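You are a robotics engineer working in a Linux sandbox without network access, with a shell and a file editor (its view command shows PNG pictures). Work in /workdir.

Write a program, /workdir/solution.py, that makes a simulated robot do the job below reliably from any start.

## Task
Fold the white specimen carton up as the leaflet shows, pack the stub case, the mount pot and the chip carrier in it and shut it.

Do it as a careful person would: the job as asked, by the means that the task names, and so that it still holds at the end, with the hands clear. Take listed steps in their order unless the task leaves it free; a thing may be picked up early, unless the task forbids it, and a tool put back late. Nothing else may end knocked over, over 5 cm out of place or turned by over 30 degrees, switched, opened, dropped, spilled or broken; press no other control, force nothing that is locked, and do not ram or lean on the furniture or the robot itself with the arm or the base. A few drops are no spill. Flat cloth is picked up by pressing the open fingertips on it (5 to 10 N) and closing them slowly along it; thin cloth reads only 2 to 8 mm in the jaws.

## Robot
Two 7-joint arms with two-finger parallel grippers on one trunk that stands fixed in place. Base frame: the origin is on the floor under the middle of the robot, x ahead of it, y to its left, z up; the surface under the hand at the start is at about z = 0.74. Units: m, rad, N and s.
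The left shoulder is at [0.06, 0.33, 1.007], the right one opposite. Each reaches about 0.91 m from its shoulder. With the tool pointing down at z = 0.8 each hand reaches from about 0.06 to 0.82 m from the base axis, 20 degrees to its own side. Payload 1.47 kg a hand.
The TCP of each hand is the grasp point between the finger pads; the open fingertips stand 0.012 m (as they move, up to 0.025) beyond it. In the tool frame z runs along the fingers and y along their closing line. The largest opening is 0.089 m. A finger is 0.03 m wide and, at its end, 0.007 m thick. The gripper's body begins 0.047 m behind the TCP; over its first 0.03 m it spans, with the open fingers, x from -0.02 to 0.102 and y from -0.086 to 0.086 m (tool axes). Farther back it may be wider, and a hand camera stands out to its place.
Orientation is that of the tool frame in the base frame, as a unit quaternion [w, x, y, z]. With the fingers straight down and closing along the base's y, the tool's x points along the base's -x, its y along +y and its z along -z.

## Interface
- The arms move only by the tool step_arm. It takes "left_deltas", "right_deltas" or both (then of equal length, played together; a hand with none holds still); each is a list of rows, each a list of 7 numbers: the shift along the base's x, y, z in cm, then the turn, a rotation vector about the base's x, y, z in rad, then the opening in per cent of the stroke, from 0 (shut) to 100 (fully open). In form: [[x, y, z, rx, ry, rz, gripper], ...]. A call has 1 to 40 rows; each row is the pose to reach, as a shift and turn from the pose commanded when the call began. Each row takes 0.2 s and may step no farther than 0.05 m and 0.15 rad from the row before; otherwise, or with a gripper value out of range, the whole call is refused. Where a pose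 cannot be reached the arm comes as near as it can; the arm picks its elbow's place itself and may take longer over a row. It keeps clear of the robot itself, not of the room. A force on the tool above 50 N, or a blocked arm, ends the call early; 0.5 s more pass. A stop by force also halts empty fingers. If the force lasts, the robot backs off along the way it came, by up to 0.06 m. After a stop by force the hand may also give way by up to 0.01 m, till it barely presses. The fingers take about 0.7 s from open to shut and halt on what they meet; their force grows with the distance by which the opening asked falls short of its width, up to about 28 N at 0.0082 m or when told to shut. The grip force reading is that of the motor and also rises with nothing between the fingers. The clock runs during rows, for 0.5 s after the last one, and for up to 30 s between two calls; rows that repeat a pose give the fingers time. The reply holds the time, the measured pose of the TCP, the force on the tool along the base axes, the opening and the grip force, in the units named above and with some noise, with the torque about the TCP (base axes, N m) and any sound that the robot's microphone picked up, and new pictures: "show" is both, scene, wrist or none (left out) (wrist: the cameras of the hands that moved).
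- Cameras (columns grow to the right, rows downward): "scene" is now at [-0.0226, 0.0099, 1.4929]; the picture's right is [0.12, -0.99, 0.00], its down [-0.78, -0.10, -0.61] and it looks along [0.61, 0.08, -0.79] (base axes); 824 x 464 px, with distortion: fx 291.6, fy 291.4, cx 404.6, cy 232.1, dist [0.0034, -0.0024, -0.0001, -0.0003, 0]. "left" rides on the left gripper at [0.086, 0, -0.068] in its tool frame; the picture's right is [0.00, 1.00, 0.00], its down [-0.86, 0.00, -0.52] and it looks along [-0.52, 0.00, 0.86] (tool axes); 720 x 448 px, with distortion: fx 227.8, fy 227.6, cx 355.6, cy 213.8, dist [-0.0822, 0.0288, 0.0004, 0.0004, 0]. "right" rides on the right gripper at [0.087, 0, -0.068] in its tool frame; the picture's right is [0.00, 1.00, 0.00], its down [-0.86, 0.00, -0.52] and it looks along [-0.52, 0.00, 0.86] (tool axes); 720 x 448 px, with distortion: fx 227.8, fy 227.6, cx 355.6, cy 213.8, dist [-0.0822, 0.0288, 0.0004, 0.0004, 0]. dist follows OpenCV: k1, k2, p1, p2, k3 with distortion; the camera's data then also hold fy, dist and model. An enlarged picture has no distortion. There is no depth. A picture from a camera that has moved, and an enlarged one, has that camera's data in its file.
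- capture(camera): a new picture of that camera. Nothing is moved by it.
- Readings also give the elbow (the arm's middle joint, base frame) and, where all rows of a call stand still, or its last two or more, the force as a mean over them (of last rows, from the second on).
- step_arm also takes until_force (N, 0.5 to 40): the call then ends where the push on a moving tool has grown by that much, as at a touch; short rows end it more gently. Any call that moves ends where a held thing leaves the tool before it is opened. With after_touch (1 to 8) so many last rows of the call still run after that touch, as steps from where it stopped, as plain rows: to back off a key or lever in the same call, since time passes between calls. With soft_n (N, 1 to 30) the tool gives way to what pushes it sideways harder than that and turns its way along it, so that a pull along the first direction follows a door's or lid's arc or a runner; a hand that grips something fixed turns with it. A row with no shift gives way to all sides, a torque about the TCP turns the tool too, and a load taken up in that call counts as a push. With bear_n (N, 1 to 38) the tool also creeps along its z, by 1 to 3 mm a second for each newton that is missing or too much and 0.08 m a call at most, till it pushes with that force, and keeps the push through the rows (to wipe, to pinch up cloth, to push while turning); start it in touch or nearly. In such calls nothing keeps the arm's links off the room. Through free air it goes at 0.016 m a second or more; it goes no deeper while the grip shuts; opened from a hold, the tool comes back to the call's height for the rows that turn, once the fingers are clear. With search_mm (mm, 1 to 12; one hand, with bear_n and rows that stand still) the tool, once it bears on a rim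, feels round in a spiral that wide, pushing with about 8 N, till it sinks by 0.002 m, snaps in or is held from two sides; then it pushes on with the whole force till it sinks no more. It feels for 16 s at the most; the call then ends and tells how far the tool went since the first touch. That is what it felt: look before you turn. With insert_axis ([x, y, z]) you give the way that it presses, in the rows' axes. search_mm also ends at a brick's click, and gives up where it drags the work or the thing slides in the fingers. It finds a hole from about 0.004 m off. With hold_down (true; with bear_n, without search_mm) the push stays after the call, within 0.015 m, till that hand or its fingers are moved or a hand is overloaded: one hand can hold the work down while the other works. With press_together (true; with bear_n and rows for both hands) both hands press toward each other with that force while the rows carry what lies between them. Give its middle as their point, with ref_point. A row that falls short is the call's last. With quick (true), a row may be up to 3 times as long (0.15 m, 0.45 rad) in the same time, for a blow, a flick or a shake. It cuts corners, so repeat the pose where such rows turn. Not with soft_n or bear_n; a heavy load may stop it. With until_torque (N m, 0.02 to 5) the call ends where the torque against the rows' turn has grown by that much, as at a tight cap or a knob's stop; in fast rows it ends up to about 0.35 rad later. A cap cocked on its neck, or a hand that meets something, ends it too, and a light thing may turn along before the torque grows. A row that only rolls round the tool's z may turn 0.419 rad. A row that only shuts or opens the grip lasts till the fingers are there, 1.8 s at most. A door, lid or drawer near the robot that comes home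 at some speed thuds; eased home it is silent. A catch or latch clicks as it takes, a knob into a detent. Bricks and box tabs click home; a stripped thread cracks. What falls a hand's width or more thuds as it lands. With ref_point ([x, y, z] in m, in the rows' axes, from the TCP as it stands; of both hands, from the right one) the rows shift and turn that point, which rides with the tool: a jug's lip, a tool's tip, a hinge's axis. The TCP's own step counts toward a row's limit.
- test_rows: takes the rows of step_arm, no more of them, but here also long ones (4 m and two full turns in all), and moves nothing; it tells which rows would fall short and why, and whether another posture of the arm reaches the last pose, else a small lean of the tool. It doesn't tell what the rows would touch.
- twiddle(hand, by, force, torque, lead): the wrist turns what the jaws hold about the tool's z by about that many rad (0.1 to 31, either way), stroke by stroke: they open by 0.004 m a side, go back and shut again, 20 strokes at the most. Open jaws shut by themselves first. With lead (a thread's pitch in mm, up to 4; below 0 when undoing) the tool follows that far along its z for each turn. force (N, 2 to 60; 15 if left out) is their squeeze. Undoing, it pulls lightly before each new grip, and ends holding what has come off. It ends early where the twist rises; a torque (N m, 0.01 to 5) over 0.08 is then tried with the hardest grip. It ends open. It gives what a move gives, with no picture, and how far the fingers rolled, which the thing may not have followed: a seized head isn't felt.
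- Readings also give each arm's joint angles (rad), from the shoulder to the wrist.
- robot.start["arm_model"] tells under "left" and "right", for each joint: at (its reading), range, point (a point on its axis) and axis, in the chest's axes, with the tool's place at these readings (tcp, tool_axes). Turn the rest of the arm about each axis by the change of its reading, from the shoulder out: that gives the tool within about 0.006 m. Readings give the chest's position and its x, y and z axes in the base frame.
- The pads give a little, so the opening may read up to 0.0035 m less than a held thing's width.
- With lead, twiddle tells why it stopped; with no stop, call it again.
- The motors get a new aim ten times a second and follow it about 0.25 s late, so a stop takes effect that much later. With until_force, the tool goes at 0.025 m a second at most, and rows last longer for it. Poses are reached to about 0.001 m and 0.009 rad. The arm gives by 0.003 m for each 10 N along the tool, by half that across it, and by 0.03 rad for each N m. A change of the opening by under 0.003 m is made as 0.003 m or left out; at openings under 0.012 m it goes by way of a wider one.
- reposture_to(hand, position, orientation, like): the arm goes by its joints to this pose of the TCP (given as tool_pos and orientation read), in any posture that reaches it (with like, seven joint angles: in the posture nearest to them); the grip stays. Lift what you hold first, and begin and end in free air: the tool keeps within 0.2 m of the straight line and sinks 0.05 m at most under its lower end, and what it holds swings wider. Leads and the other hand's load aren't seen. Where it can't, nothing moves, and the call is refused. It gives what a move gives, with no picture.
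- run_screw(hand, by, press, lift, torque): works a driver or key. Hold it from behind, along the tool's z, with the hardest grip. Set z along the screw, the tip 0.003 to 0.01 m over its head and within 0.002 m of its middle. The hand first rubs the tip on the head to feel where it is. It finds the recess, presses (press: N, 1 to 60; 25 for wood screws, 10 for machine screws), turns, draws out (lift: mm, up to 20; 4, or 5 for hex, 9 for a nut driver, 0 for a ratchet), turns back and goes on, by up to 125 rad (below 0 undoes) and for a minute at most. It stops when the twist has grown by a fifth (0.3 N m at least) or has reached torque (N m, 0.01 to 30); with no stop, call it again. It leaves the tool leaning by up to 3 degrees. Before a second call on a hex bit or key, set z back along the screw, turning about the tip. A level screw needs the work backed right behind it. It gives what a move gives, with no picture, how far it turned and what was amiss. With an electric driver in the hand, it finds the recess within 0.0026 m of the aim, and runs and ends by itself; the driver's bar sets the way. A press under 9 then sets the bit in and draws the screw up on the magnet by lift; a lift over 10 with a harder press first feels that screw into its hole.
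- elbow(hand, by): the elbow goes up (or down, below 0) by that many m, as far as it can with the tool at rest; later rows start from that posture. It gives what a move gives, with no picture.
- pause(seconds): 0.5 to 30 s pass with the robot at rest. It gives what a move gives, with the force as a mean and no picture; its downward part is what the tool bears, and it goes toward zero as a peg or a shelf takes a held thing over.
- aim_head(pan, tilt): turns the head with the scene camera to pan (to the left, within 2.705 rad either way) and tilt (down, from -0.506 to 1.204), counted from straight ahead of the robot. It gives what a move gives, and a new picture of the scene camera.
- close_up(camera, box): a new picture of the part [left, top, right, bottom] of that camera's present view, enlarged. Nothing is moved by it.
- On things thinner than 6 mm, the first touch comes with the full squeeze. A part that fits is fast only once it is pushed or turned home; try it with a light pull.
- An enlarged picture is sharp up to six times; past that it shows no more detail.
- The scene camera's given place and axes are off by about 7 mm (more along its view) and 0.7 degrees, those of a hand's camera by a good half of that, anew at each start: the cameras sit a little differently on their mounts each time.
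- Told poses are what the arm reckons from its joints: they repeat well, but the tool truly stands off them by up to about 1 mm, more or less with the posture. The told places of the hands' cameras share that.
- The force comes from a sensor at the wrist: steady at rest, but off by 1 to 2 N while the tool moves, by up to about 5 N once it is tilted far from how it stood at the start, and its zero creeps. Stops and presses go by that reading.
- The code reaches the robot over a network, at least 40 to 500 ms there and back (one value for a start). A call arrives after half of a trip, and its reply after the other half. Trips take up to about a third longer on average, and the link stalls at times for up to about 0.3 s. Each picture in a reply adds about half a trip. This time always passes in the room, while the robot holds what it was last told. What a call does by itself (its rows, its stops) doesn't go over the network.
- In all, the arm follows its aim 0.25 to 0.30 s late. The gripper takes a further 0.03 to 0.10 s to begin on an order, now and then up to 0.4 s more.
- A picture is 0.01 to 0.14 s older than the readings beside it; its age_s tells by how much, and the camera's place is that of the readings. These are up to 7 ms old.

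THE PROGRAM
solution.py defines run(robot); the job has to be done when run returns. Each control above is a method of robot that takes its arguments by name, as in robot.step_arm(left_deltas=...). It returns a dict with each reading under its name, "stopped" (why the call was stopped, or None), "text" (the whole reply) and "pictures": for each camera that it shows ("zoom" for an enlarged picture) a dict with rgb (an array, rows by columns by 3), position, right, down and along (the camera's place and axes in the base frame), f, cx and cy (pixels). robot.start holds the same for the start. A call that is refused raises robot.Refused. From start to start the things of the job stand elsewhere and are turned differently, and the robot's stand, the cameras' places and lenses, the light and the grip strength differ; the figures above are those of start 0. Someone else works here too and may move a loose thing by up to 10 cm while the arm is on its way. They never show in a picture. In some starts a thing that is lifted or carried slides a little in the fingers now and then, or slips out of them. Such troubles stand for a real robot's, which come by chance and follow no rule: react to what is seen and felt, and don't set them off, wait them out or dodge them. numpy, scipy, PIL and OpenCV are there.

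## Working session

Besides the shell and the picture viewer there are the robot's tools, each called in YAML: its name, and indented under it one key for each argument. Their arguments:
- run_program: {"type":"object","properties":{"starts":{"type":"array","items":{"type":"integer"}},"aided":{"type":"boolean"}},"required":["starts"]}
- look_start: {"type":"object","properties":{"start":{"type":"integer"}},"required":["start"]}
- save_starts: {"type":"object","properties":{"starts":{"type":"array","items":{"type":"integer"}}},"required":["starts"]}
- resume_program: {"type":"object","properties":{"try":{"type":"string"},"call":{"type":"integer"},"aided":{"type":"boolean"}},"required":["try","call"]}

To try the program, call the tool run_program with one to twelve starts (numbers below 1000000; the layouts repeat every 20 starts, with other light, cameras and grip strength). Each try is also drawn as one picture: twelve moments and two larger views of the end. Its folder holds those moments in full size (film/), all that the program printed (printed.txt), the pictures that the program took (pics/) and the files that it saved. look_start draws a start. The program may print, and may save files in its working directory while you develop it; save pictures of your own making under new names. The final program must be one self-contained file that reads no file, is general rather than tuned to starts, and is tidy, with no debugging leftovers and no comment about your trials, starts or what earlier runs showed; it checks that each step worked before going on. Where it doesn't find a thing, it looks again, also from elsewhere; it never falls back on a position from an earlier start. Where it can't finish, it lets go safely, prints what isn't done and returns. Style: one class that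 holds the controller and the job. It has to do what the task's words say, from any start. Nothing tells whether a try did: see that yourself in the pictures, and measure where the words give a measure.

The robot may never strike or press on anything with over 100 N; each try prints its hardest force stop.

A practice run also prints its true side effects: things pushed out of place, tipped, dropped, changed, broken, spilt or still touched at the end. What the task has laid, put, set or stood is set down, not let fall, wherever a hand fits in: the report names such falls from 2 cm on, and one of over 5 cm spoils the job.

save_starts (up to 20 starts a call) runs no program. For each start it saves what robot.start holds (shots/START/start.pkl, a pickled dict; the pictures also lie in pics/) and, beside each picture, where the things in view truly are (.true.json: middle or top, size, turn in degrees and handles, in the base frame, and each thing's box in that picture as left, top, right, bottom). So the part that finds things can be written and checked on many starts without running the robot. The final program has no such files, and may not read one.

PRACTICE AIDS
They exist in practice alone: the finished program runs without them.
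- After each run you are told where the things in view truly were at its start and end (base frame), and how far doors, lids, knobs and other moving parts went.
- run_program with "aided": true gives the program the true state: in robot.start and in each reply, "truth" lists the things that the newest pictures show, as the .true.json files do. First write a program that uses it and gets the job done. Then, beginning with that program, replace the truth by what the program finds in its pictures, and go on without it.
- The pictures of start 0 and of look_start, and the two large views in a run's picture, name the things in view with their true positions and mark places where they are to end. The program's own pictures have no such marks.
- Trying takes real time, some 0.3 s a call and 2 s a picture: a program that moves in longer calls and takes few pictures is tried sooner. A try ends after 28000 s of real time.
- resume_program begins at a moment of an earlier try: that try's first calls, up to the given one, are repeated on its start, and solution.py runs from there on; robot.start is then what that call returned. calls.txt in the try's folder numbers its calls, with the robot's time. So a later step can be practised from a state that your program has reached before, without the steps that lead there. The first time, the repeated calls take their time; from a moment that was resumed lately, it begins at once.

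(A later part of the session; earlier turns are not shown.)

run_program:
  starts: [1,3,7,8,13,14]
  aided: true

```text
start 1: the program ran to its end; ended at 574 s after 300 calls; force stops 0; side effects: none; picture: runs/044_start1/film.png
truly, at the start (base frame, m): white specimen carton middle [0.428, 0.057, 0.741], turned -11.0 degrees; stub case middle [0.67, 0.15, 0.75], turned 135.0 degrees; white specimen carton inside top [0.428, 0.059, 0.743], turned -11.0 degrees; mount pot middle [0.644, -0.021, 0.75], turned 17.0 degrees; chip carrier middle [0.652, -0.13, 0.749], turned 96.0 degrees; white specimen carton lid middle [0.466, 0.26, 0.741], turned to 0.0 degrees (shut 90.0, open 0.0); white specimen carton inner wall middle [0.399, -0.1, 0.741], turned to 0.0 degrees (shut 90.0, open 0.0); white specimen carton back wall middle [0.448, 0.161, 0.741], turned to 0.0 degrees (shut 90.0, open 0.0); white specimen carton right lid wing middle [0.56, 0.246, 0.741], turned to 0.0 degrees (shut 90.0, open 0.0); white specimen carton wall top middle [0.404, -0.074, 0.741], turned to 0.0 degrees (shut 90.0, open 0.0); white specimen carton left lid wing middle [0.373, 0.281, 0.741], turned to 0.0 degrees (shut 90.0, open 0.0); white specimen carton front wall middle [0.409, -0.047, 0.741], turned to -0.0 degrees (shut 90.0, open 0.0); white specimen carton lid flap middle [0.483, 0.354, 0.741], turned to -0.0 degrees (shut 90.0, open 0.0); white specimen carton right front ear middle [0.512, -0.068, 0.741], turned to -0.0 degrees (shut 90.0, open 0.0); white specimen carton right back ear middle [0.551, 0.141, 0.741], turned to 0.0 degrees (shut 90.0, open 0.0); white specimen carton left back ear middle [0.344, 0.18, 0.741], turned to 0.0 degrees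 (shut 90.0, open 0.0)
truly, at the end (base frame, m): white specimen carton middle [0.434, -0.026, 0.742], turned -3.0 degrees; stub case middle [0.67, 0.15, 0.75], turned 135.0 degrees; white specimen carton inside top [0.434, -0.024, 0.743], turned -3.0 degrees; mount pot middle [0.644, -0.021, 0.75], turned 17.0 degrees; chip carrier middle [0.652, -0.13, 0.749], turned 96.0 degrees; new target middle [0.59, -0.42, 0.759], turned -90.0 degrees; white specimen carton wall top middle [0.43, -0.104, 0.79], turned to 89.4 degrees (shut 90.0, open 0.0); white specimen carton left front ear middle [0.378, -0.101, 0.766], turned to 89.6 degrees (shut 90.0, open 0.0); white specimen carton front wall middle [0.43, -0.107, 0.766], turned to 89.4 degrees (shut 90.0, open 0.0); white specimen carton inner wall middle [0.43, -0.1, 0.766], turned to 89.7 degrees (shut 90.0, open 0.0); white specimen carton lid flap middle [0.43, -0.096, 0.768], turned to 86.8 degrees (shut 90.0, open 0.0); white specimen carton right front ear middle [0.482, -0.107, 0.766], turned to 89.6 degrees (shut 90.0, open 0.0); white specimen carton left back ear middle [0.384, 0.054, 0.766], turned to 91.8 degrees (shut 90.0, open 0.0); white specimen carton back wall middle [0.439, 0.057, 0.766], turned to 87.7 degrees (shut 90.0, open 0.0); white specimen carton left side middle [0.353, -0.021, 0.766], turned to 89.4 degrees (shut 90.0, open 0.0); white specimen carton left lid wing middle [0.357, -0.018, 0.77], turned to 89.0 degrees (shut 90.0, open 0.0)
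truly, parts that move: white specimen carton lid turns from 90 (shut) to 0 (open) degrees: 0 at the start, -0.1 to 93 on the way, 93 at the end; white specimen carton inner wall turns from 90 (shut) to 0 (open) degrees: 0 at the start, 0 to 106.6 on the way, 89.7 at the end; white specimen carton back wall turns from 90 (shut) to 0 (open) degrees: 0 at the start, -1.2 to 90.9 on the way, 87.7 at the end; white specimen carton right lid wing turns from 90 (shut) to 0 (open) degrees: 0 at the start, 0 to 172 on the way, 91.7 at the end; white specimen carton wall top turns from 90 (shut) to 0 (open) degrees: 0 at the start, -0.1 to 92.3 on the way, 89.4 at the end; white specimen carton left lid wing turns from 90 (shut) to 0 (open) degrees: 0 at the start, 0 to 168.4 on the way, 89 at the end; white specimen carton front wall turns from 90 (shut) to 0 (open) degrees: -0 at the start, -1.2 to 90.6 on the way, 89.4 at the end; white specimen carton lid flap turns from 90 (shut) to 0 (open) degrees: -0 at the start, -0 to 137.7 on the way, 86.8 at the end

start 3: the program ran to its end; ended at 600 s after 317 calls; force stops 0; side effects: none; picture: runs/044_start3/film.png
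truly, at the start (base frame, m): white specimen carton middle [0.518, -0.119, 0.741], turned 33.0 degrees; stub case middle [0.626, 0.115, 0.75], turned 6.0 degrees; white specimen carton inside top [0.517, -0.118, 0.743], turned 33.0 degrees; mount pot middle [0.694, 0.001, 0.75], turned -157.0 degrees; chip carrier middle [0.739, -0.104, 0.749], turned 53.0 degrees; white specimen carton right lid wing middle [0.484, 0.108, 0.741], turned to 0.0 degrees (shut 90.0, open 0.0); white specimen carton lid flap middle [0.354, 0.134, 0.741], turned to 0.0 degrees (shut 90.0, open 0.0); white specimen carton lid middle [0.406, 0.054, 0.741], turned to 0.0 degrees (shut 90.0, open 0.0); white specimen carton left side middle [0.429, -0.177, 0.741], turned to 0.0 degrees (shut 90.0, open 0.0); white specimen carton right back ear middle [0.549, 0.026, 0.741], turned to 0.0 degrees (shut 90.0, open 0.0); white specimen carton left front ear middle [0.488, -0.267, 0.741], turned to -0.0 degrees (shut 90.0, open 0.0); white specimen carton left lid wing middle [0.324, 0.004, 0.741], turned to 0.0 degrees (shut 90.0, open 0.0); white specimen carton back wall middle [0.46, -0.031, 0.741], turned to 0.0 degrees (shut 90.0, open 0.0); white specimen carton left back ear middle [0.372, -0.089, 0.741], turned to 0.0 degrees (shut 90.0, open 0.0); white specimen carton front wall middle [0.576, -0.208, 0.741], turned to -0.0 degrees (shut 90.0, open 0.0); white specimen carton wall top middle [0.59, -0.231, 0.741], turned to 0.0 degrees (shut 90.0, open 0.0)
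truly, at the end (base frame, m): white specimen carton middle [0.509, -0.17, 0.741], turned 0.0 degrees; stub case middle [0.657, 0.111, 0.75], turned 0.0 degrees; white specimen carton inside top [0.509, -0.169, 0.743], turned 0.0 degrees; mount pot middle [0.694, 0.001, 0.75], turned -157.0 degrees; chip carrier middle [0.739, -0.104, 0.749], turned 53.0 degrees; white specimen carton left front ear middle [0.457, -0.249, 0.766], turned to 89.6 degrees (shut 90.0, open 0.0); white specimen carton wall top middle [0.51, -0.249, 0.79], turned to 87.1 degrees (shut 90.0, open 0.0); white specimen carton front wall middle [0.51, -0.252, 0.766], turned to 89.4 degrees (shut 90.0, open 0.0); white specimen carton inner wall middle [0.51, -0.245, 0.766], turned to 92.1 degrees (shut 90.0, open 0.0); white specimen carton left side middle [0.427, -0.171, 0.766], turned to 88.9 degrees (shut 90.0, open 0.0); white specimen carton right front ear middle [0.563, -0.248, 0.766], turned to 89.6 degrees (shut 90.0, open 0.0); white specimen carton left lid wing middle [0.432, -0.061, 0.833], turned to 89.8 degrees (shut 90.0, open 0.0); white specimen carton left back ear middle [0.453, -0.099, 0.766], turned to 103.5 degrees (shut 90.0, open 0.0); white specimen carton lid flap middle [0.509, -0.06, 0.913], turned to 70.7 degrees (shut 90.0, open 0.0); new target middle [0.64, -0.47, 0.759], turned -90.0 degrees; white specimen carton right side middle [0.591, -0.17, 0.766], turned to 88.9 degrees (shut 90.0, open 0.0)
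truly, parts that move: white specimen carton right lid wing turns from 90 (shut) to 0 (open) degrees: 0 at the start, -64 to 0.1 on the way, -33.7 at the end; white specimen carton lid flap turns from 90 (shut) to 0 (open) degrees: 0 at the start, 0 to 137.1 on the way, 70.7 at the end; white specimen carton lid turns from 90 (shut) to 0 (open) degrees: 0 at the start, -0.1 to 127.5 on the way, 110.3 at the end; white specimen carton left side turns from 90 (shut) to 0 (open) degrees: 0 at the start, 0 to 137.9 on the way, 88.9 at the end; white specimen carton right back ear turns from 90 (shut) to 0 (open) degrees: 0 at the start, -4.1 to 172 on the way, 95.9 at the end; white specimen carton left front ear turns from 90 (shut) to 0 (open) degrees: -0 at the start, -6 to 156 on the way, 89.6 at the end; white specimen carton left lid wing turns from 90 (shut) to 0 (open) degrees: 0 at the start, 0 to 171.3 on the way, 89.8 at the end; white specimen carton back wall turns from 90 (shut) to 0 (open) degrees: 0 at the start, -1.7 to 31.8 on the way, 20.9 at the end

start 7: the program ran to its end; ended at 392 s after 214 calls; force stops 1, the hardest at 50 N; side effects: none; picture: runs/044_start7/film.png
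truly, at the start (base frame, m): white specimen carton middle [0.402, 0.092, 0.741], turned 27.0 degrees; stub case middle [0.588, 0.152, 0.75], turned 101.0 degrees; white specimen carton inside top [0.401, 0.093, 0.743], turned 27.0 degrees; mount pot middle [0.655, 0.048, 0.75], turned -128.0 degrees; chip carrier middle [0.574, -0.116, 0.749], turned 92.0 degrees; white specimen carton right back ear middle [0.449, 0.233, 0.741], turned to 0.0 degrees (shut 90.0, open 0.0); white specimen carton right lid wing middle [0.393, 0.322, 0.741], turned to 0.0 degrees (shut 90.0, open 0.0); white specimen carton back wall middle [0.355, 0.186, 0.741], turned to 0.0 degrees (shut 90.0, open 0.0); white specimen carton lid middle [0.309, 0.276, 0.741], turned to 0.0 degrees (shut 90.0, open 0.0); white specimen carton right side middle [0.497, 0.139, 0.741], turned to -0.0 degrees (shut 90.0, open 0.0); white specimen carton inner wall middle [0.474, -0.051, 0.741], turned to 0.0 degrees (shut 90.0, open 0.0); white specimen carton wall top middle [0.462, -0.027, 0.741], turned to 0.0 degrees (shut 90.0, open 0.0); white specimen carton front wall middle [0.45, -0.003, 0.741], turned to -0.0 degrees (shut 90.0, open 0.0); white specimen carton lid flap middle [0.266, 0.362, 0.741], turned to -0.0 degrees (shut 90.0, open 0.0); white specimen carton left front ear middle [0.356, -0.052, 0.741], turned to -0.0 degrees (shut 90.0, open 0.0); white specimen carton left lid wing middle [0.223, 0.236, 0.741], turned to 0.0 degrees (shut 90.0, open 0.0)
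truly, at the end (base frame, m): white specimen carton middle [0.406, -0.013, 0.742], turned 3.0 degrees; stub case middle [0.588, 0.152, 0.75], turned 101.0 degrees; white specimen carton inside top [0.406, -0.012, 0.743], turned 3.0 degrees; mount pot middle [0.655, 0.048, 0.75], turned -128.0 degrees; chip carrier middle [0.575, -0.116, 0.749], turned 91.0 degrees; white specimen carton inner wall middle [0.411, -0.113, 0.75], turned to 40.4 degrees (shut 90.0, open 0.0); white specimen carton right front ear middle [0.473, -0.09, 0.775], turned to 86.5 degrees (shut 90.0, open 0.0); white specimen carton left front ear middle [0.347, -0.096, 0.775], turned to 87.5 degrees (shut 90.0, open 0.0); white specimen carton front wall middle [0.411, -0.118, 0.746], turned to 11.7 degrees (shut 90.0, open 0.0); white specimen carton wall top middle [0.412, -0.139, 0.753], turned to 139.2 degrees (shut 90.0, open 0.0); white specimen carton right side middle [0.496, -0.009, 0.764], turned to 68.5 degrees (shut 90.0, open 0.0); white specimen carton left side middle [0.316, -0.017, 0.764], turned to 68.6 degrees (shut 90.0, open 0.0); white specimen carton lid middle [0.397, 0.193, 0.741], turned to 0.0 degrees (shut 90.0, open 0.0); white specimen carton right back ear middle [0.468, 0.065, 0.774], turned to 96.2 degrees (shut 90.0, open 0.0); white specimen carton left back ear middle [0.338, 0.06, 0.774], turned to 93.9 degrees (shut 90.0, open 0.0); white specimen carton back wall middle [0.401, 0.092, 0.742], turned to -0.0 degrees (shut 90.0, open 0.0)
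truly, parts that move: white specimen carton right back ear turns from 90 (shut) to 0 (open) degrees: 0 at the start, -5.8 to 172 on the way, 96.2 at the end; white specimen carton right lid wing turns from 90 (shut) to 0 (open) degrees: 0 at the start, 0 to 0.1 on the way, 0.1 at the end; white specimen carton back wall turns from 90 (shut) to 0 (open) degrees: 0 at the start, -1.4 to 0.1 on the way, -0 at the end; white specimen carton lid turns from 90 (shut) to 0 (open) degrees: 0 at the start, 0 to 1.5 on the way, 0 at the end; white specimen carton right side turns from 90 (shut) to 0 (open) degrees: -0 at the start, -0 to 137.8 on the way, 68.5 at the end; white specimen carton inner wall turns from 90 (shut) to 0 (open) degrees: 0 at the start, 0 to 42.9 on the way, 40.4 at the end; white specimen carton wall top turns from 90 (shut) to 0 (open) degrees: 0 at the start, -0.2 to 142.3 on the way, 139.2 at the end; white specimen carton front wall turns from 90 (shut) to 0 (open) degrees: -0 at the start, -0.9 to 92.5 on the way, 11.7 at the end

start 8: the program ran to its end; ended at 442 s after 202 calls; force stops 0; side effects: none; picture: runs/044_start8/film.png
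truly, at the start (base frame, m): white specimen carton middle [0.347, -0.154, 0.741], turned -17.0 degrees; stub case middle [0.548, 0.106, 0.75], turned -149.0 degrees; white specimen carton inside top [0.347, -0.153, 0.743], turned -17.0 degrees; mount pot middle [0.547, 0.003, 0.75], turned 154.0 degrees; chip carrier middle [0.539, -0.159, 0.749], turned 90.0 degrees; white specimen carton lid flap middle [0.437, 0.134, 0.741], turned to -0.0 degrees (shut 90.0, open 0.0); white specimen carton lid middle [0.409, 0.043, 0.741], turned to 0.0 degrees (shut 90.0, open 0.0); white specimen carton right side middle [0.447, -0.186, 0.741], turned to -0.0 degrees (shut 90.0, open 0.0); white specimen carton right front ear middle [0.415, -0.288, 0.741], turned to -0.0 degrees (shut 90.0, open 0.0); white specimen carton left lid wing middle [0.318, 0.074, 0.741], turned to 0.0 degrees (shut 90.0, open 0.0); white specimen carton right lid wing middle [0.501, 0.017, 0.741], turned to 0.0 degrees (shut 90.0, open 0.0); white specimen carton front wall middle [0.315, -0.255, 0.741], turned to -0.0 degrees (shut 90.0, open 0.0); white specimen carton right back ear middle [0.479, -0.086, 0.741], turned to 0.0 degrees (shut 90.0, open 0.0); white specimen carton wall top middle [0.307, -0.281, 0.741], turned to 0.0 degrees (shut 90.0, open 0.0); white specimen carton back wall middle [0.378, -0.053, 0.741], turned to 0.0 degrees (shut 90.0, open 0.0); white specimen carton inner wall middle [0.299, -0.307, 0.741], turned to 0.0 degrees (shut 90.0, open 0.0)
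truly, at the end (base frame, m): white specimen carton middle [0.362, -0.154, 0.742], turned -4.0 degrees; stub case middle [0.548, 0.107, 0.75], turned -149.0 degrees; white specimen carton inside top [0.362, -0.152, 0.743], turned -4.0 degrees; mount pot middle [0.547, 0.003, 0.75], turned 154.0 degrees; chip carrier middle [0.531, -0.159, 0.749], turned 90.0 degrees; white specimen carton inner wall middle [0.355, -0.242, 0.795], turned to 62.0 degrees (shut 90.0, open 0.0); white specimen carton wall top middle [0.354, -0.265, 0.783], turned to 44.4 degrees (shut 90.0, open 0.0); white specimen carton front wall middle [0.355, -0.25, 0.761], turned to 52.1 degrees (shut 90.0, open 0.0); white specimen carton right front ear middle [0.416, -0.237, 0.772], turned to 89.4 degrees (shut 90.0, open 0.0); white specimen carton left front ear middle [0.297, -0.228, 0.772], turned to 89.6 degrees (shut 90.0, open 0.0); white specimen carton lid middle [0.376, 0.052, 0.741], turned to 0.0 degrees (shut 90.0, open 0.0); white specimen carton right back ear middle [0.429, -0.082, 0.772], turned to 94.4 degrees (shut 90.0, open 0.0); white specimen carton left back ear middle [0.305, -0.074, 0.772], turned to 94.0 degrees (shut 90.0, open 0.0); white specimen carton back wall middle [0.369, -0.049, 0.741], turned to -0.0 degrees (shut 90.0, open 0.0); white specimen carton right side middle [0.449, -0.16, 0.765], turned to 74.6 degrees (shut 90.0, open 0.0); white specimen carton left side middle [0.274, -0.148, 0.765], turned to 74.5 degrees (shut 90.0, open 0.0)
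truly, parts that move: white specimen carton lid flap turns from 90 (shut) to 0 (open) degrees: -0 at the start, -0 to -0 on the way, 0 at the end; white specimen carton lid turns from 90 (shut) to 0 (open) degrees: 0 at the start, 0 to 1.5 on the way, 0 at the end; white specimen carton right side turns from 90 (shut) to 0 (open) degrees: -0 at the start, -0 to 137.2 on the way, 74.6 at the end; white specimen carton right front ear turns from 90 (shut) to 0 (open) degrees: -0 at the start, -4.9 to 156.6 on the way, 89.4 at the end; white specimen carton left lid wing turns from 90 (shut) to 0 (open) degrees: 0 at the start, 0 to 0.1 on the way, 0.1 at the end; white specimen carton right lid wing turns from 90 (shut) to 0 (open) degrees: 0 at the start, 0 to 0.1 on the way, 0.1 at the end; white specimen carton front wall turns from 90 (shut) to 0 (open) degrees: -0 at the start, -1 to 90.8 on the way, 52.1 at the end; white specimen carton right back ear turns from 90 (shut) to 0 (open) degrees: 0 at the start, -4.8 to 172 on the way, 94.4 at the end

start 13: the program ran to its end; ended at 426 s after 199 calls; force stops 0; side effects: none; picture: runs/044_start13/film.png
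truly, at the start (base frame, m): white specimen carton middle [0.603, -0.215, 0.741], turned 25.0 degrees; stub case middle [0.748, -0.017, 0.75], turned -81.0 degrees; white specimen carton inside top [0.602, -0.213, 0.743], turned 25.0 degrees; mount pot middle [0.61, 0.181, 0.75], turned 155.0 degrees; chip carrier middle [0.67, 0.084, 0.749], turned 23.0 degrees; white specimen carton lid flap middle [0.476, 0.059, 0.741], turned to -0.0 degrees (shut 90.0, open 0.0); white specimen carton left side middle [0.507, -0.259, 0.741], turned to -0.0 degrees (shut 90.0, open 0.0); white specimen carton left back ear middle [0.463, -0.164, 0.741], turned to 0.0 degrees (shut 90.0, open 0.0); white specimen carton left front ear middle [0.553, -0.357, 0.741], turned to -0.0 degrees (shut 90.0, open 0.0); white specimen carton lid middle [0.516, -0.028, 0.741], turned to 0.0 degrees (shut 90.0, open 0.0); white specimen carton right lid wing middle [0.601, 0.015, 0.741], turned to 0.0 degrees (shut 90.0, open 0.0); white specimen carton left lid wing middle [0.428, -0.065, 0.741], turned to 0.0 degrees (shut 90.0, open 0.0); white specimen carton back wall middle [0.559, -0.119, 0.741], turned to 0.0 degrees (shut 90.0, open 0.0); white specimen carton front wall middle [0.648, -0.311, 0.741], turned to -0.0 degrees (shut 90.0, open 0.0); white specimen carton wall top middle [0.659, -0.335, 0.741], turned to 0.0 degrees (shut 90.0, open 0.0); white specimen carton inner wall middle [0.671, -0.36, 0.741], turned to 0.0 degrees (shut 90.0, open 0.0)
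truly, at the end (base frame, m): white specimen carton middle [0.543, -0.162, 0.742], turned 4.0 degrees; stub case middle [0.748, -0.017, 0.75], turned -81.0 degrees; white specimen carton inside top [0.543, -0.16, 0.743], turned 4.0 degrees; mount pot middle [0.61, 0.181, 0.75], turned 155.0 degrees; chip carrier middle [0.672, 0.084, 0.749], turned 21.0 degrees; white specimen carton inner wall middle [0.551, -0.283, 0.779], turned to 92.8 degrees (shut 90.0, open 0.0); white specimen carton left front ear middle [0.487, -0.245, 0.773], turned to 87.9 degrees (shut 90.0, open 0.0); white specimen carton right front ear middle [0.609, -0.237, 0.773], turned to 87.3 degrees (shut 90.0, open 0.0); white specimen carton front wall middle [0.549, -0.266, 0.749], turned to 17.2 degrees (shut 90.0, open 0.0); white specimen carton wall top middle [0.551, -0.292, 0.757], turned to 11.0 degrees (shut 90.0, open 0.0); white specimen carton left side middle [0.454, -0.167, 0.764], turned to 71.8 degrees (shut 90.0, open 0.0); white specimen carton right side middle [0.632, -0.156, 0.764], turned to 71.9 degrees (shut 90.0, open 0.0); white specimen carton right back ear middle [0.602, -0.082, 0.773], turned to 94.8 degrees (shut 90.0, open 0.0); white specimen carton left back ear middle [0.475, -0.09, 0.773], turned to 94.2 degrees (shut 90.0, open 0.0); white specimen carton lid middle [0.53, 0.044, 0.741], turned to 0.0 degrees (shut 90.0, open 0.0); white specimen carton back wall middle [0.537, -0.056, 0.742], turned to -0.0 degrees (shut 90.0, open 0.0)
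truly, parts that move: white specimen carton lid flap turns from 90 (shut) to 0 (open) degrees: -0 at the start, -0 to 0.1 on the way, 0.1 at the end; white specimen carton left side turns from 90 (shut) to 0 (open) degrees: -0 at the start, -0 to 136.7 on the way, 71.8 at the end; white specimen carton left back ear turns from 90 (shut) to 0 (open) degrees: 0 at the start, -3.9 to 172 on the way, 94.2 at the end; white specimen carton left front ear turns from 90 (shut) to 0 (open) degrees: -0 at the start, -3.9 to 156.8 on the way, 87.9 at the end; white specimen carton lid turns from 90 (shut) to 0 (open) degrees: 0 at the start, -0.1 to 1.1 on the way, 0 at the end; white specimen carton right lid wing turns from 90 (shut) to 0 (open) degrees: 0 at the start, 0 to 0.1 on the way, 0.1 at the end; white specimen carton left lid wing turns from 90 (shut) to 0 (open) degrees: 0 at the start, 0 to 0.1 on the way, 0.1 at the end; white specimen carton back wall turns from 90 (shut) to 0 (open) degrees: 0 at the start, -1.8 to 0.1 on the way, -0 at the end

start 14: the program ran to its end; ended at 354 s after 199 calls; force stops 0; side effects: none; picture: runs/044_start14/film.png
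truly, at the start (base frame, m): white specimen carton middle [0.551, 0.079, 0.741], turned 15.0 degrees; stub case middle [0.76, 0.095, 0.75], turned 41.0 degrees; white specimen carton inside top [0.55, 0.081, 0.743], turned 15.0 degrees; mount pot middle [0.724, 0.186, 0.75], turned 68.0 degrees; chip carrier middle [0.682, -0.188, 0.749], turned 178.0 degrees; white specimen carton left front ear middle [0.477, -0.052, 0.741], turned to -0.0 degrees (shut 90.0, open 0.0); white specimen carton inner wall middle [0.593, -0.075, 0.741], turned to 0.0 degrees (shut 90.0, open 0.0); white specimen carton wall top middle [0.586, -0.049, 0.741], turned to 0.0 degrees (shut 90.0, open 0.0); white specimen carton left back ear middle [0.421, 0.153, 0.741], turned to 0.0 degrees (shut 90.0, open 0.0); white specimen carton front wall middle [0.579, -0.023, 0.741], turned to -0.0 degrees (shut 90.0, open 0.0); white specimen carton left lid wing middle [0.403, 0.256, 0.741], turned to 0.0 degrees (shut 90.0, open 0.0); white specimen carton back wall middle [0.522, 0.181, 0.741], turned to 0.0 degrees (shut 90.0, open 0.0); white specimen carton lid middle [0.496, 0.278, 0.741], turned to 0.0 degrees (shut 90.0, open 0.0); white specimen carton left side middle [0.449, 0.051, 0.741], turned to -0.0 degrees (shut 90.0, open 0.0); white specimen carton lid flap middle [0.47, 0.371, 0.741], turned to -0.0 degrees (shut 90.0, open 0.0); white specimen carton right front ear middle [0.681, 0.004, 0.741], turned to -0.0 degrees (shut 90.0, open 0.0)
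truly, at the end (base frame, m): white specimen carton middle [0.536, -0.04, 0.742], turned 1.0 degrees; stub case middle [0.76, 0.095, 0.75], turned 41.0 degrees; white specimen carton inside top [0.536, -0.038, 0.743], turned 1.0 degrees; mount pot middle [0.724, 0.186, 0.75], turned 68.0 degrees; chip carrier middle [0.689, -0.189, 0.749], turned 171.0 degrees; white specimen carton inner wall middle [0.538, -0.159, 0.78], turned to 80.6 degrees (shut 90.0, open 0.0); white specimen carton left front ear middle [0.475, -0.122, 0.774], turned to 85.4 degrees (shut 90.0, open 0.0); white specimen carton front wall middle [0.538, -0.145, 0.749], turned to 17.4 degrees (shut 90.0, open 0.0); white specimen carton right front ear middle [0.599, -0.119, 0.774], turned to 86.8 degrees (shut 90.0, open 0.0); white specimen carton wall top middle [0.538, -0.17, 0.758], turned to 25.4 degrees (shut 90.0, open 0.0); white specimen carton left side middle [0.446, -0.042, 0.764], turned to 69.9 degrees (shut 90.0, open 0.0); white specimen carton right side middle [0.626, -0.039, 0.764], turned to 70.8 degrees (shut 90.0, open 0.0); white specimen carton lid middle [0.533, 0.166, 0.741], turned to 0.0 degrees (shut 90.0, open 0.0); white specimen carton right back ear middle [0.599, 0.037, 0.773], turned to 93.4 degrees (shut 90.0, open 0.0); white specimen carton left back ear middle [0.471, 0.035, 0.773], turned to 93.4 degrees (shut 90.0, open 0.0); white specimen carton back wall middle [0.535, 0.066, 0.742], turned to -0.0 degrees (shut 90.0, open 0.0)
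truly, parts that move: white specimen carton left front ear turns from 90 (shut) to 0 (open) degrees: -0 at the start, -4 to 156.7 on the way, 85.4 at the end; white specimen carton inner wall turns from 90 (shut) to 0 (open) degrees: 0 at the start, 0 to 139.6 on the way, 80.6 at the end; white specimen carton wall top turns from 90 (shut) to 0 (open) degrees: 0 at the start, -0.1 to 52.3 on the way, 25.4 at the end; white specimen carton left back ear turns from 90 (shut) to 0 (open) degrees: 0 at the start, -4 to 172 on the way, 93.4 at the end; white specimen carton front wall turns from 90 (shut) to 0 (open) degrees: -0 at the start, -1.2 to 94.8 on the way, 17.4 at the end; white specimen carton left lid wing turns from 90 (shut) to 0 (open) degrees: 0 at the start, 0 to 0.1 on the way, 0.1 at the end; white specimen carton back wall turns from 90 (shut) to 0 (open) degrees: 0 at the start, -1.1 to 0.2 on the way, -0 at the end; white specimen carton lid turns from 90 (shut) to 0 (open) degrees: 0 at the start, -0.1 to 0.6 on the way, 0 at the end
```

```bash
cd /workdir; for n in 1 3 7 8 13 14; do echo "== $n $(grep real runs/044_start$n/log.txt)"; sed -n '/^front up/,/^clicked/p' runs/044_start$n/log.txt | sed -E 's/ (nbe|fbe|nfe|fs|ffe)[=~]-?[0-9]+//g; s/ t[0-9]+ L/ L/; s/ c[0-9]+//; s/  +/ /g' | awk '{ if ($1 ~ /^(z|p11|loose)/) { sub(/L\[[^R]*R\[/,"R[") ; sub(/\|.*t[0-9]+ /,"| ")} print}' | head -$([ $n = 1 -o $n = 3 ] && echo 14 || echo 11); done
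```

```text
== 1 real 1515.0683772563934
front up L[-4,48,55] F[0,0,0] w0 R[1,-60,64] F[-1,0,4] w0 | -0,1,-0.2 t0 ns=70 fw=89 wt=52 iw=11
squared L[1,76,43] F[0,1,4] w58 R[2,-61,63] F[-1,0,3] w0 | 0,0,0.0 t0 ns=88 fw=89 wt=53 iw=11
tilted L[0,76,42] F[0,0,2] w58 R[1,-68,36] F[-1,0,2] w50 | -0,1,0.0 t0 ns=90 fw=76 wt=92 iw=14
150 L[0,76,43] F[0,0,3] w58 R[1,-71,17] F[-1,1,0] w29 | 0,-1,0.0 t0 ns=90 fw=87 wt=81 iw=69
 !stop stopped in row 12 (right hand): the held thing left the tool; the commanded pose is now the measured one
p11 R[0,-78,13] F[1,1,-1] w11 | ns=88 fw=90 wt=73 iw=106
z13 9.2 27 R[0,-78,13] F[1,0,0] w9 | ns=88 fw=90 wt=74 iw=106
z16 9.2 27 R[0,-78,13] F[3,2,-2] w9 | ns=88 fw=90 wt=74 iw=106
z20 9.2 27 R[-1,-79,14] F[4,4,-10] w9 | ns=88 fw=90 wt=74 iw=107
z12 9.2 27 R[-1,-79,13] F[-3,-3,0] w9 | ns=88 fw=90 wt=74 iw=107
z5 9.2 27 R[-1,-79,13] F[-8,-6,16] w9 | ns=88 fw=90 wt=74 iw=106
loose R[0,-77,6] F[0,0,0] w18 | ns=88 fw=90 wt=75 iw=104
z13 9.7 16 R[-1,-78,8] F[3,2,-9] w10 | ns=88 fw=90 wt=75 iw=106
z16 9.7 16 R[-1,-78,10] F[3,3,-14] w10 | ns=88 fw=90 wt=74 iw=106 bw=1
== 3 real 1627.921439409256
front up L[-3,48,51] F[0,0,0] w0 R[0,-59,63] F[-1,-1,4] w0 | 0,1,0.0 t0 ns=71 fw=90 wt=52 iw=10
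squared L[1,77,43] F[0,0,3] w58 R[0,-60,63] F[0,0,3] w0 | 0,0,0.0 t0 ns=87 fw=90 wt=53 iw=10
tilted L[0,77,43] F[0,0,3] w58 R[0,-67,36] F[0,0,3] w50 | 0,2,-0.1 t0 ns=90 fw=76 wt=92 iw=14
 !stop stopped in row 12 (right hand): the held thing left the tool; the commanded pose is now the measured one
150 L[0,77,43] F[0,0,1] w58 R[0,-70,17] F[0,0,-1] w29 | 0,-1,-0.1 t0 ns=90 fw=87 wt=79 iw=71
p11 R[-2,-77,11] F[0,2,-5] w12 | ns=88 fw=90 wt=70 iw=106
z13 9.2 21 R[-1,-78,11] F[-2,0,-5] w9 | ns=88 fw=90 wt=70 iw=110
z16 9.2 21 R[-1,-78,11] F[-2,-2,-12] w9 | ns=88 fw=90 wt=70 iw=110
z20 9.7 21 R[-1,-78,15] F[1,2,-15] w10 | ns=88 fw=90 wt=70 iw=110 bw=2
z12 9.2 21 R[-1,-78,11] F[-4,-1,-7] w9 | ns=88 fw=90 wt=70 iw=110
z5 9.2 20 R[-1,-78,11] F[-11,-2,9] w9 | ns=88 fw=90 wt=70 iw=110
loose R[0,-77,6] F[0,0,0] w18 | ns=88 fw=90 wt=70 iw=109
z13 9.2 12 R[-2,-78,8] F[4,1,-7] w9 | ns=88 fw=90 wt=70 iw=110
z16 9.7 13 R[-2,-78,10] F[4,1,-14] w10 | ns=88 fw=90 wt=70 iw=110 bw=1
== 7 real 999.5014021396637
front up L[-2,46,57] F[0,0,1] w0 R[1,-59,64] F[-1,-2,3] w0 | -0,1,0.1 t0 ns=72 fw=92 wt=23 iw=42
squared L[1,76,43] F[0,-1,4] w59 R[1,-61,63] F[-1,-4,3] w0 | 0,0,0.0 t0 ns=87 fw=91 wt=26 iw=43
tilted L[0,77,42] F[0,0,2] w59 R[1,-66,36] F[1,-4,1] w50 | 0,17,0.3 t0 ns=89 fw=1 wt=113 iw=42
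150 L[0,77,41] F[0,0,2] w59 R[1,-70,18] F[1,-1,2] w29 | -0,20,0.2 t0 ns=89 wt=126 iw=41
p11 R[1,-78,14] F[0,0,0] w11 | ns=70 fw=12 wt=141 iw=39
z13 0.0 17 R[1,-78,14] F[0,0,0] w0 | ns=70 fw=13 wt=141 iw=39
z16 0.0 18 R[1,-78,17] F[0,0,0] w0 | ns=70 fw=13 wt=141 iw=39
z20 0.0 17 R[0,-78,21] F[0,0,0] w0 | ns=70 fw=13 wt=141 iw=39
z12 0.0 17 R[0,-78,13] F[0,0,0] w0 | ns=70 fw=13 wt=141 iw=39
z5 0.0 17 R[1,-78,7] F[0,0,2] w0 | ns=70 fw=14 wt=142 iw=39
loose R[0,-77,8] F[0,1,2] w18 | ns=70 fw=9 wt=142 iw=39
== 8 real 1154.1926012039185
front up L[-2,47,54] F[0,0,0] w0 R[0,-60,63] F[-1,-1,4] w0 | 0,1,0.2 t0 ns=72 fw=91 wt=50 iw=9
squared L[0,76,43] F[0,-1,4] w58 R[0,-62,63] F[0,-1,3] w0 | 0,0,0.0 t0 ns=88 fw=90 wt=51 iw=9
tilted L[0,76,42] F[0,-1,3] w57 R[0,-67,36] F[0,-1,1] w50 | 0,1,-0.2 t0 ns=90 fw=78 wt=93 iw=10
 !stop stopped in row 12 (right hand): the held thing left the tool; the commanded pose is now the measured one
150 L[0,76,42] F[0,-1,1] w58 R[0,-70,17] F[0,1,2] w28 | -0,0,-0.0 t0 ns=91 fw=88 wt=86 iw=63
 !stop stopped in row 5 (right hand): the held thing left the tool; the commanded pose is now the measured one
 !stop stopped in row 12 (right hand): the held thing left the tool; the commanded pose is now the measured one
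p11 R[-1,-78,12] F[0,3,-2] w12 | ns=88 fw=90 wt=70 iw=106
z13 9.2 28 R[-1,-79,12] F[-2,-2,0] w9 | ns=88 fw=90 wt=71 iw=109
z16 9.2 28 R[-1,-79,12] F[-2,-3,-12] w9 | ns=88 fw=90 wt=71 iw=109
z20 9.2 28 R[-1,-79,16] F[-2,0,-15] w9 | ns=88 fw=90 wt=70 iw=110 bw=1
== 13 real 1070.3044118881226
front up L[-4,49,48] F[0,0,0] w0 R[0,-59,64] F[-2,1,7] w0 | 0,1,0.0 t0 ns=71 fw=92 wt=12 iw=54
squared L[1,76,44] F[0,0,4] w58 R[1,-61,64] F[-2,-1,5] w0 | 0,0,0.0 t0 ns=85 fw=91 wt=13 iw=55
tilted L[1,76,44] F[0,-1,4] w58 R[1,-66,36] F[-1,0,3] w50 | 1,3,0.5 t0 ns=87 fw=20 wt=20 iw=148
150 L[1,76,44] F[0,0,3] w58 R[0,-70,17] F[0,1,2] w28 | 1,3,0.5 t0 ns=87 fw=22 wt=20 iw=154
p11 R[0,-78,14] F[1,2,1] w10 | ns=73 fw=20 wt=19 iw=154
z13 0.0 23 R[0,-78,13] F[0,2,1] w0 | ns=73 fw=26 wt=16 iw=148
z16 0.0 22 R[0,-77,16] F[0,2,1] w0 | ns=72 fw=25 wt=16 iw=144
z20 0.0 23 R[0,-78,21] F[-1,1,2] w0 | ns=72 fw=23 wt=15 iw=138
z12 0.0 23 R[0,-78,13] F[1,0,2] w0 | ns=72 fw=22 wt=16 iw=147
z5 0.0 23 R[0,-78,6] F[0,0,3] w0 | ns=72 fw=22 wt=20 iw=154
loose R[0,-77,7] F[-1,2,2] w18 | ns=72 fw=11 wt=17 iw=154
== 14 real 906.831561088562
front up L[-3,47,53] F[0,0,0] w0 R[0,-59,64] F[-1,0,6] w0 | 0,1,-0.1 t0 ns=71 fw=95 wt=14 iw=49
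squared L[0,76,44] F[0,0,5] w58 R[0,-62,63] F[-2,-3,5] w0 | 0,0,0.1 t0 ns=86 fw=91 wt=17 iw=52
tilted L[0,77,43] F[0,0,3] w58 R[0,-66,36] F[-1,-1,3] w50 | 1,3,0.6 t0 ns=88 fw=15 wt=52 iw=118
150 L[0,76,43] F[0,0,3] w58 R[0,-70,16] F[0,1,2] w28 | 1,3,0.5 t0 ns=88 fw=20 wt=48 iw=129
p11 R[0,-79,13] F[0,1,2] w10 | ns=71 fw=18 wt=41 iw=136
z13 0.0 23 R[0,-79,13] F[0,0,1] w0 | ns=71 fw=25 wt=40 iw=134
z16 0.0 23 R[0,-79,16] F[-1,0,1] w0 | ns=70 fw=25 wt=40 iw=131
z20 0.0 23 R[0,-79,20] F[0,1,1] w0 | ns=70 fw=25 wt=38 iw=128
z12 0.0 23 R[0,-79,12] F[0,0,1] w0 | ns=70 fw=26 wt=41 iw=136
z5 0.0 23 R[0,-79,5] F[1,0,2] w0 | ns=70 fw=22 wt=40 iw=138
loose R[0,-78,5] F[-1,2,2] w18 | ns=70 fw=12 wt=38 iw=139
```

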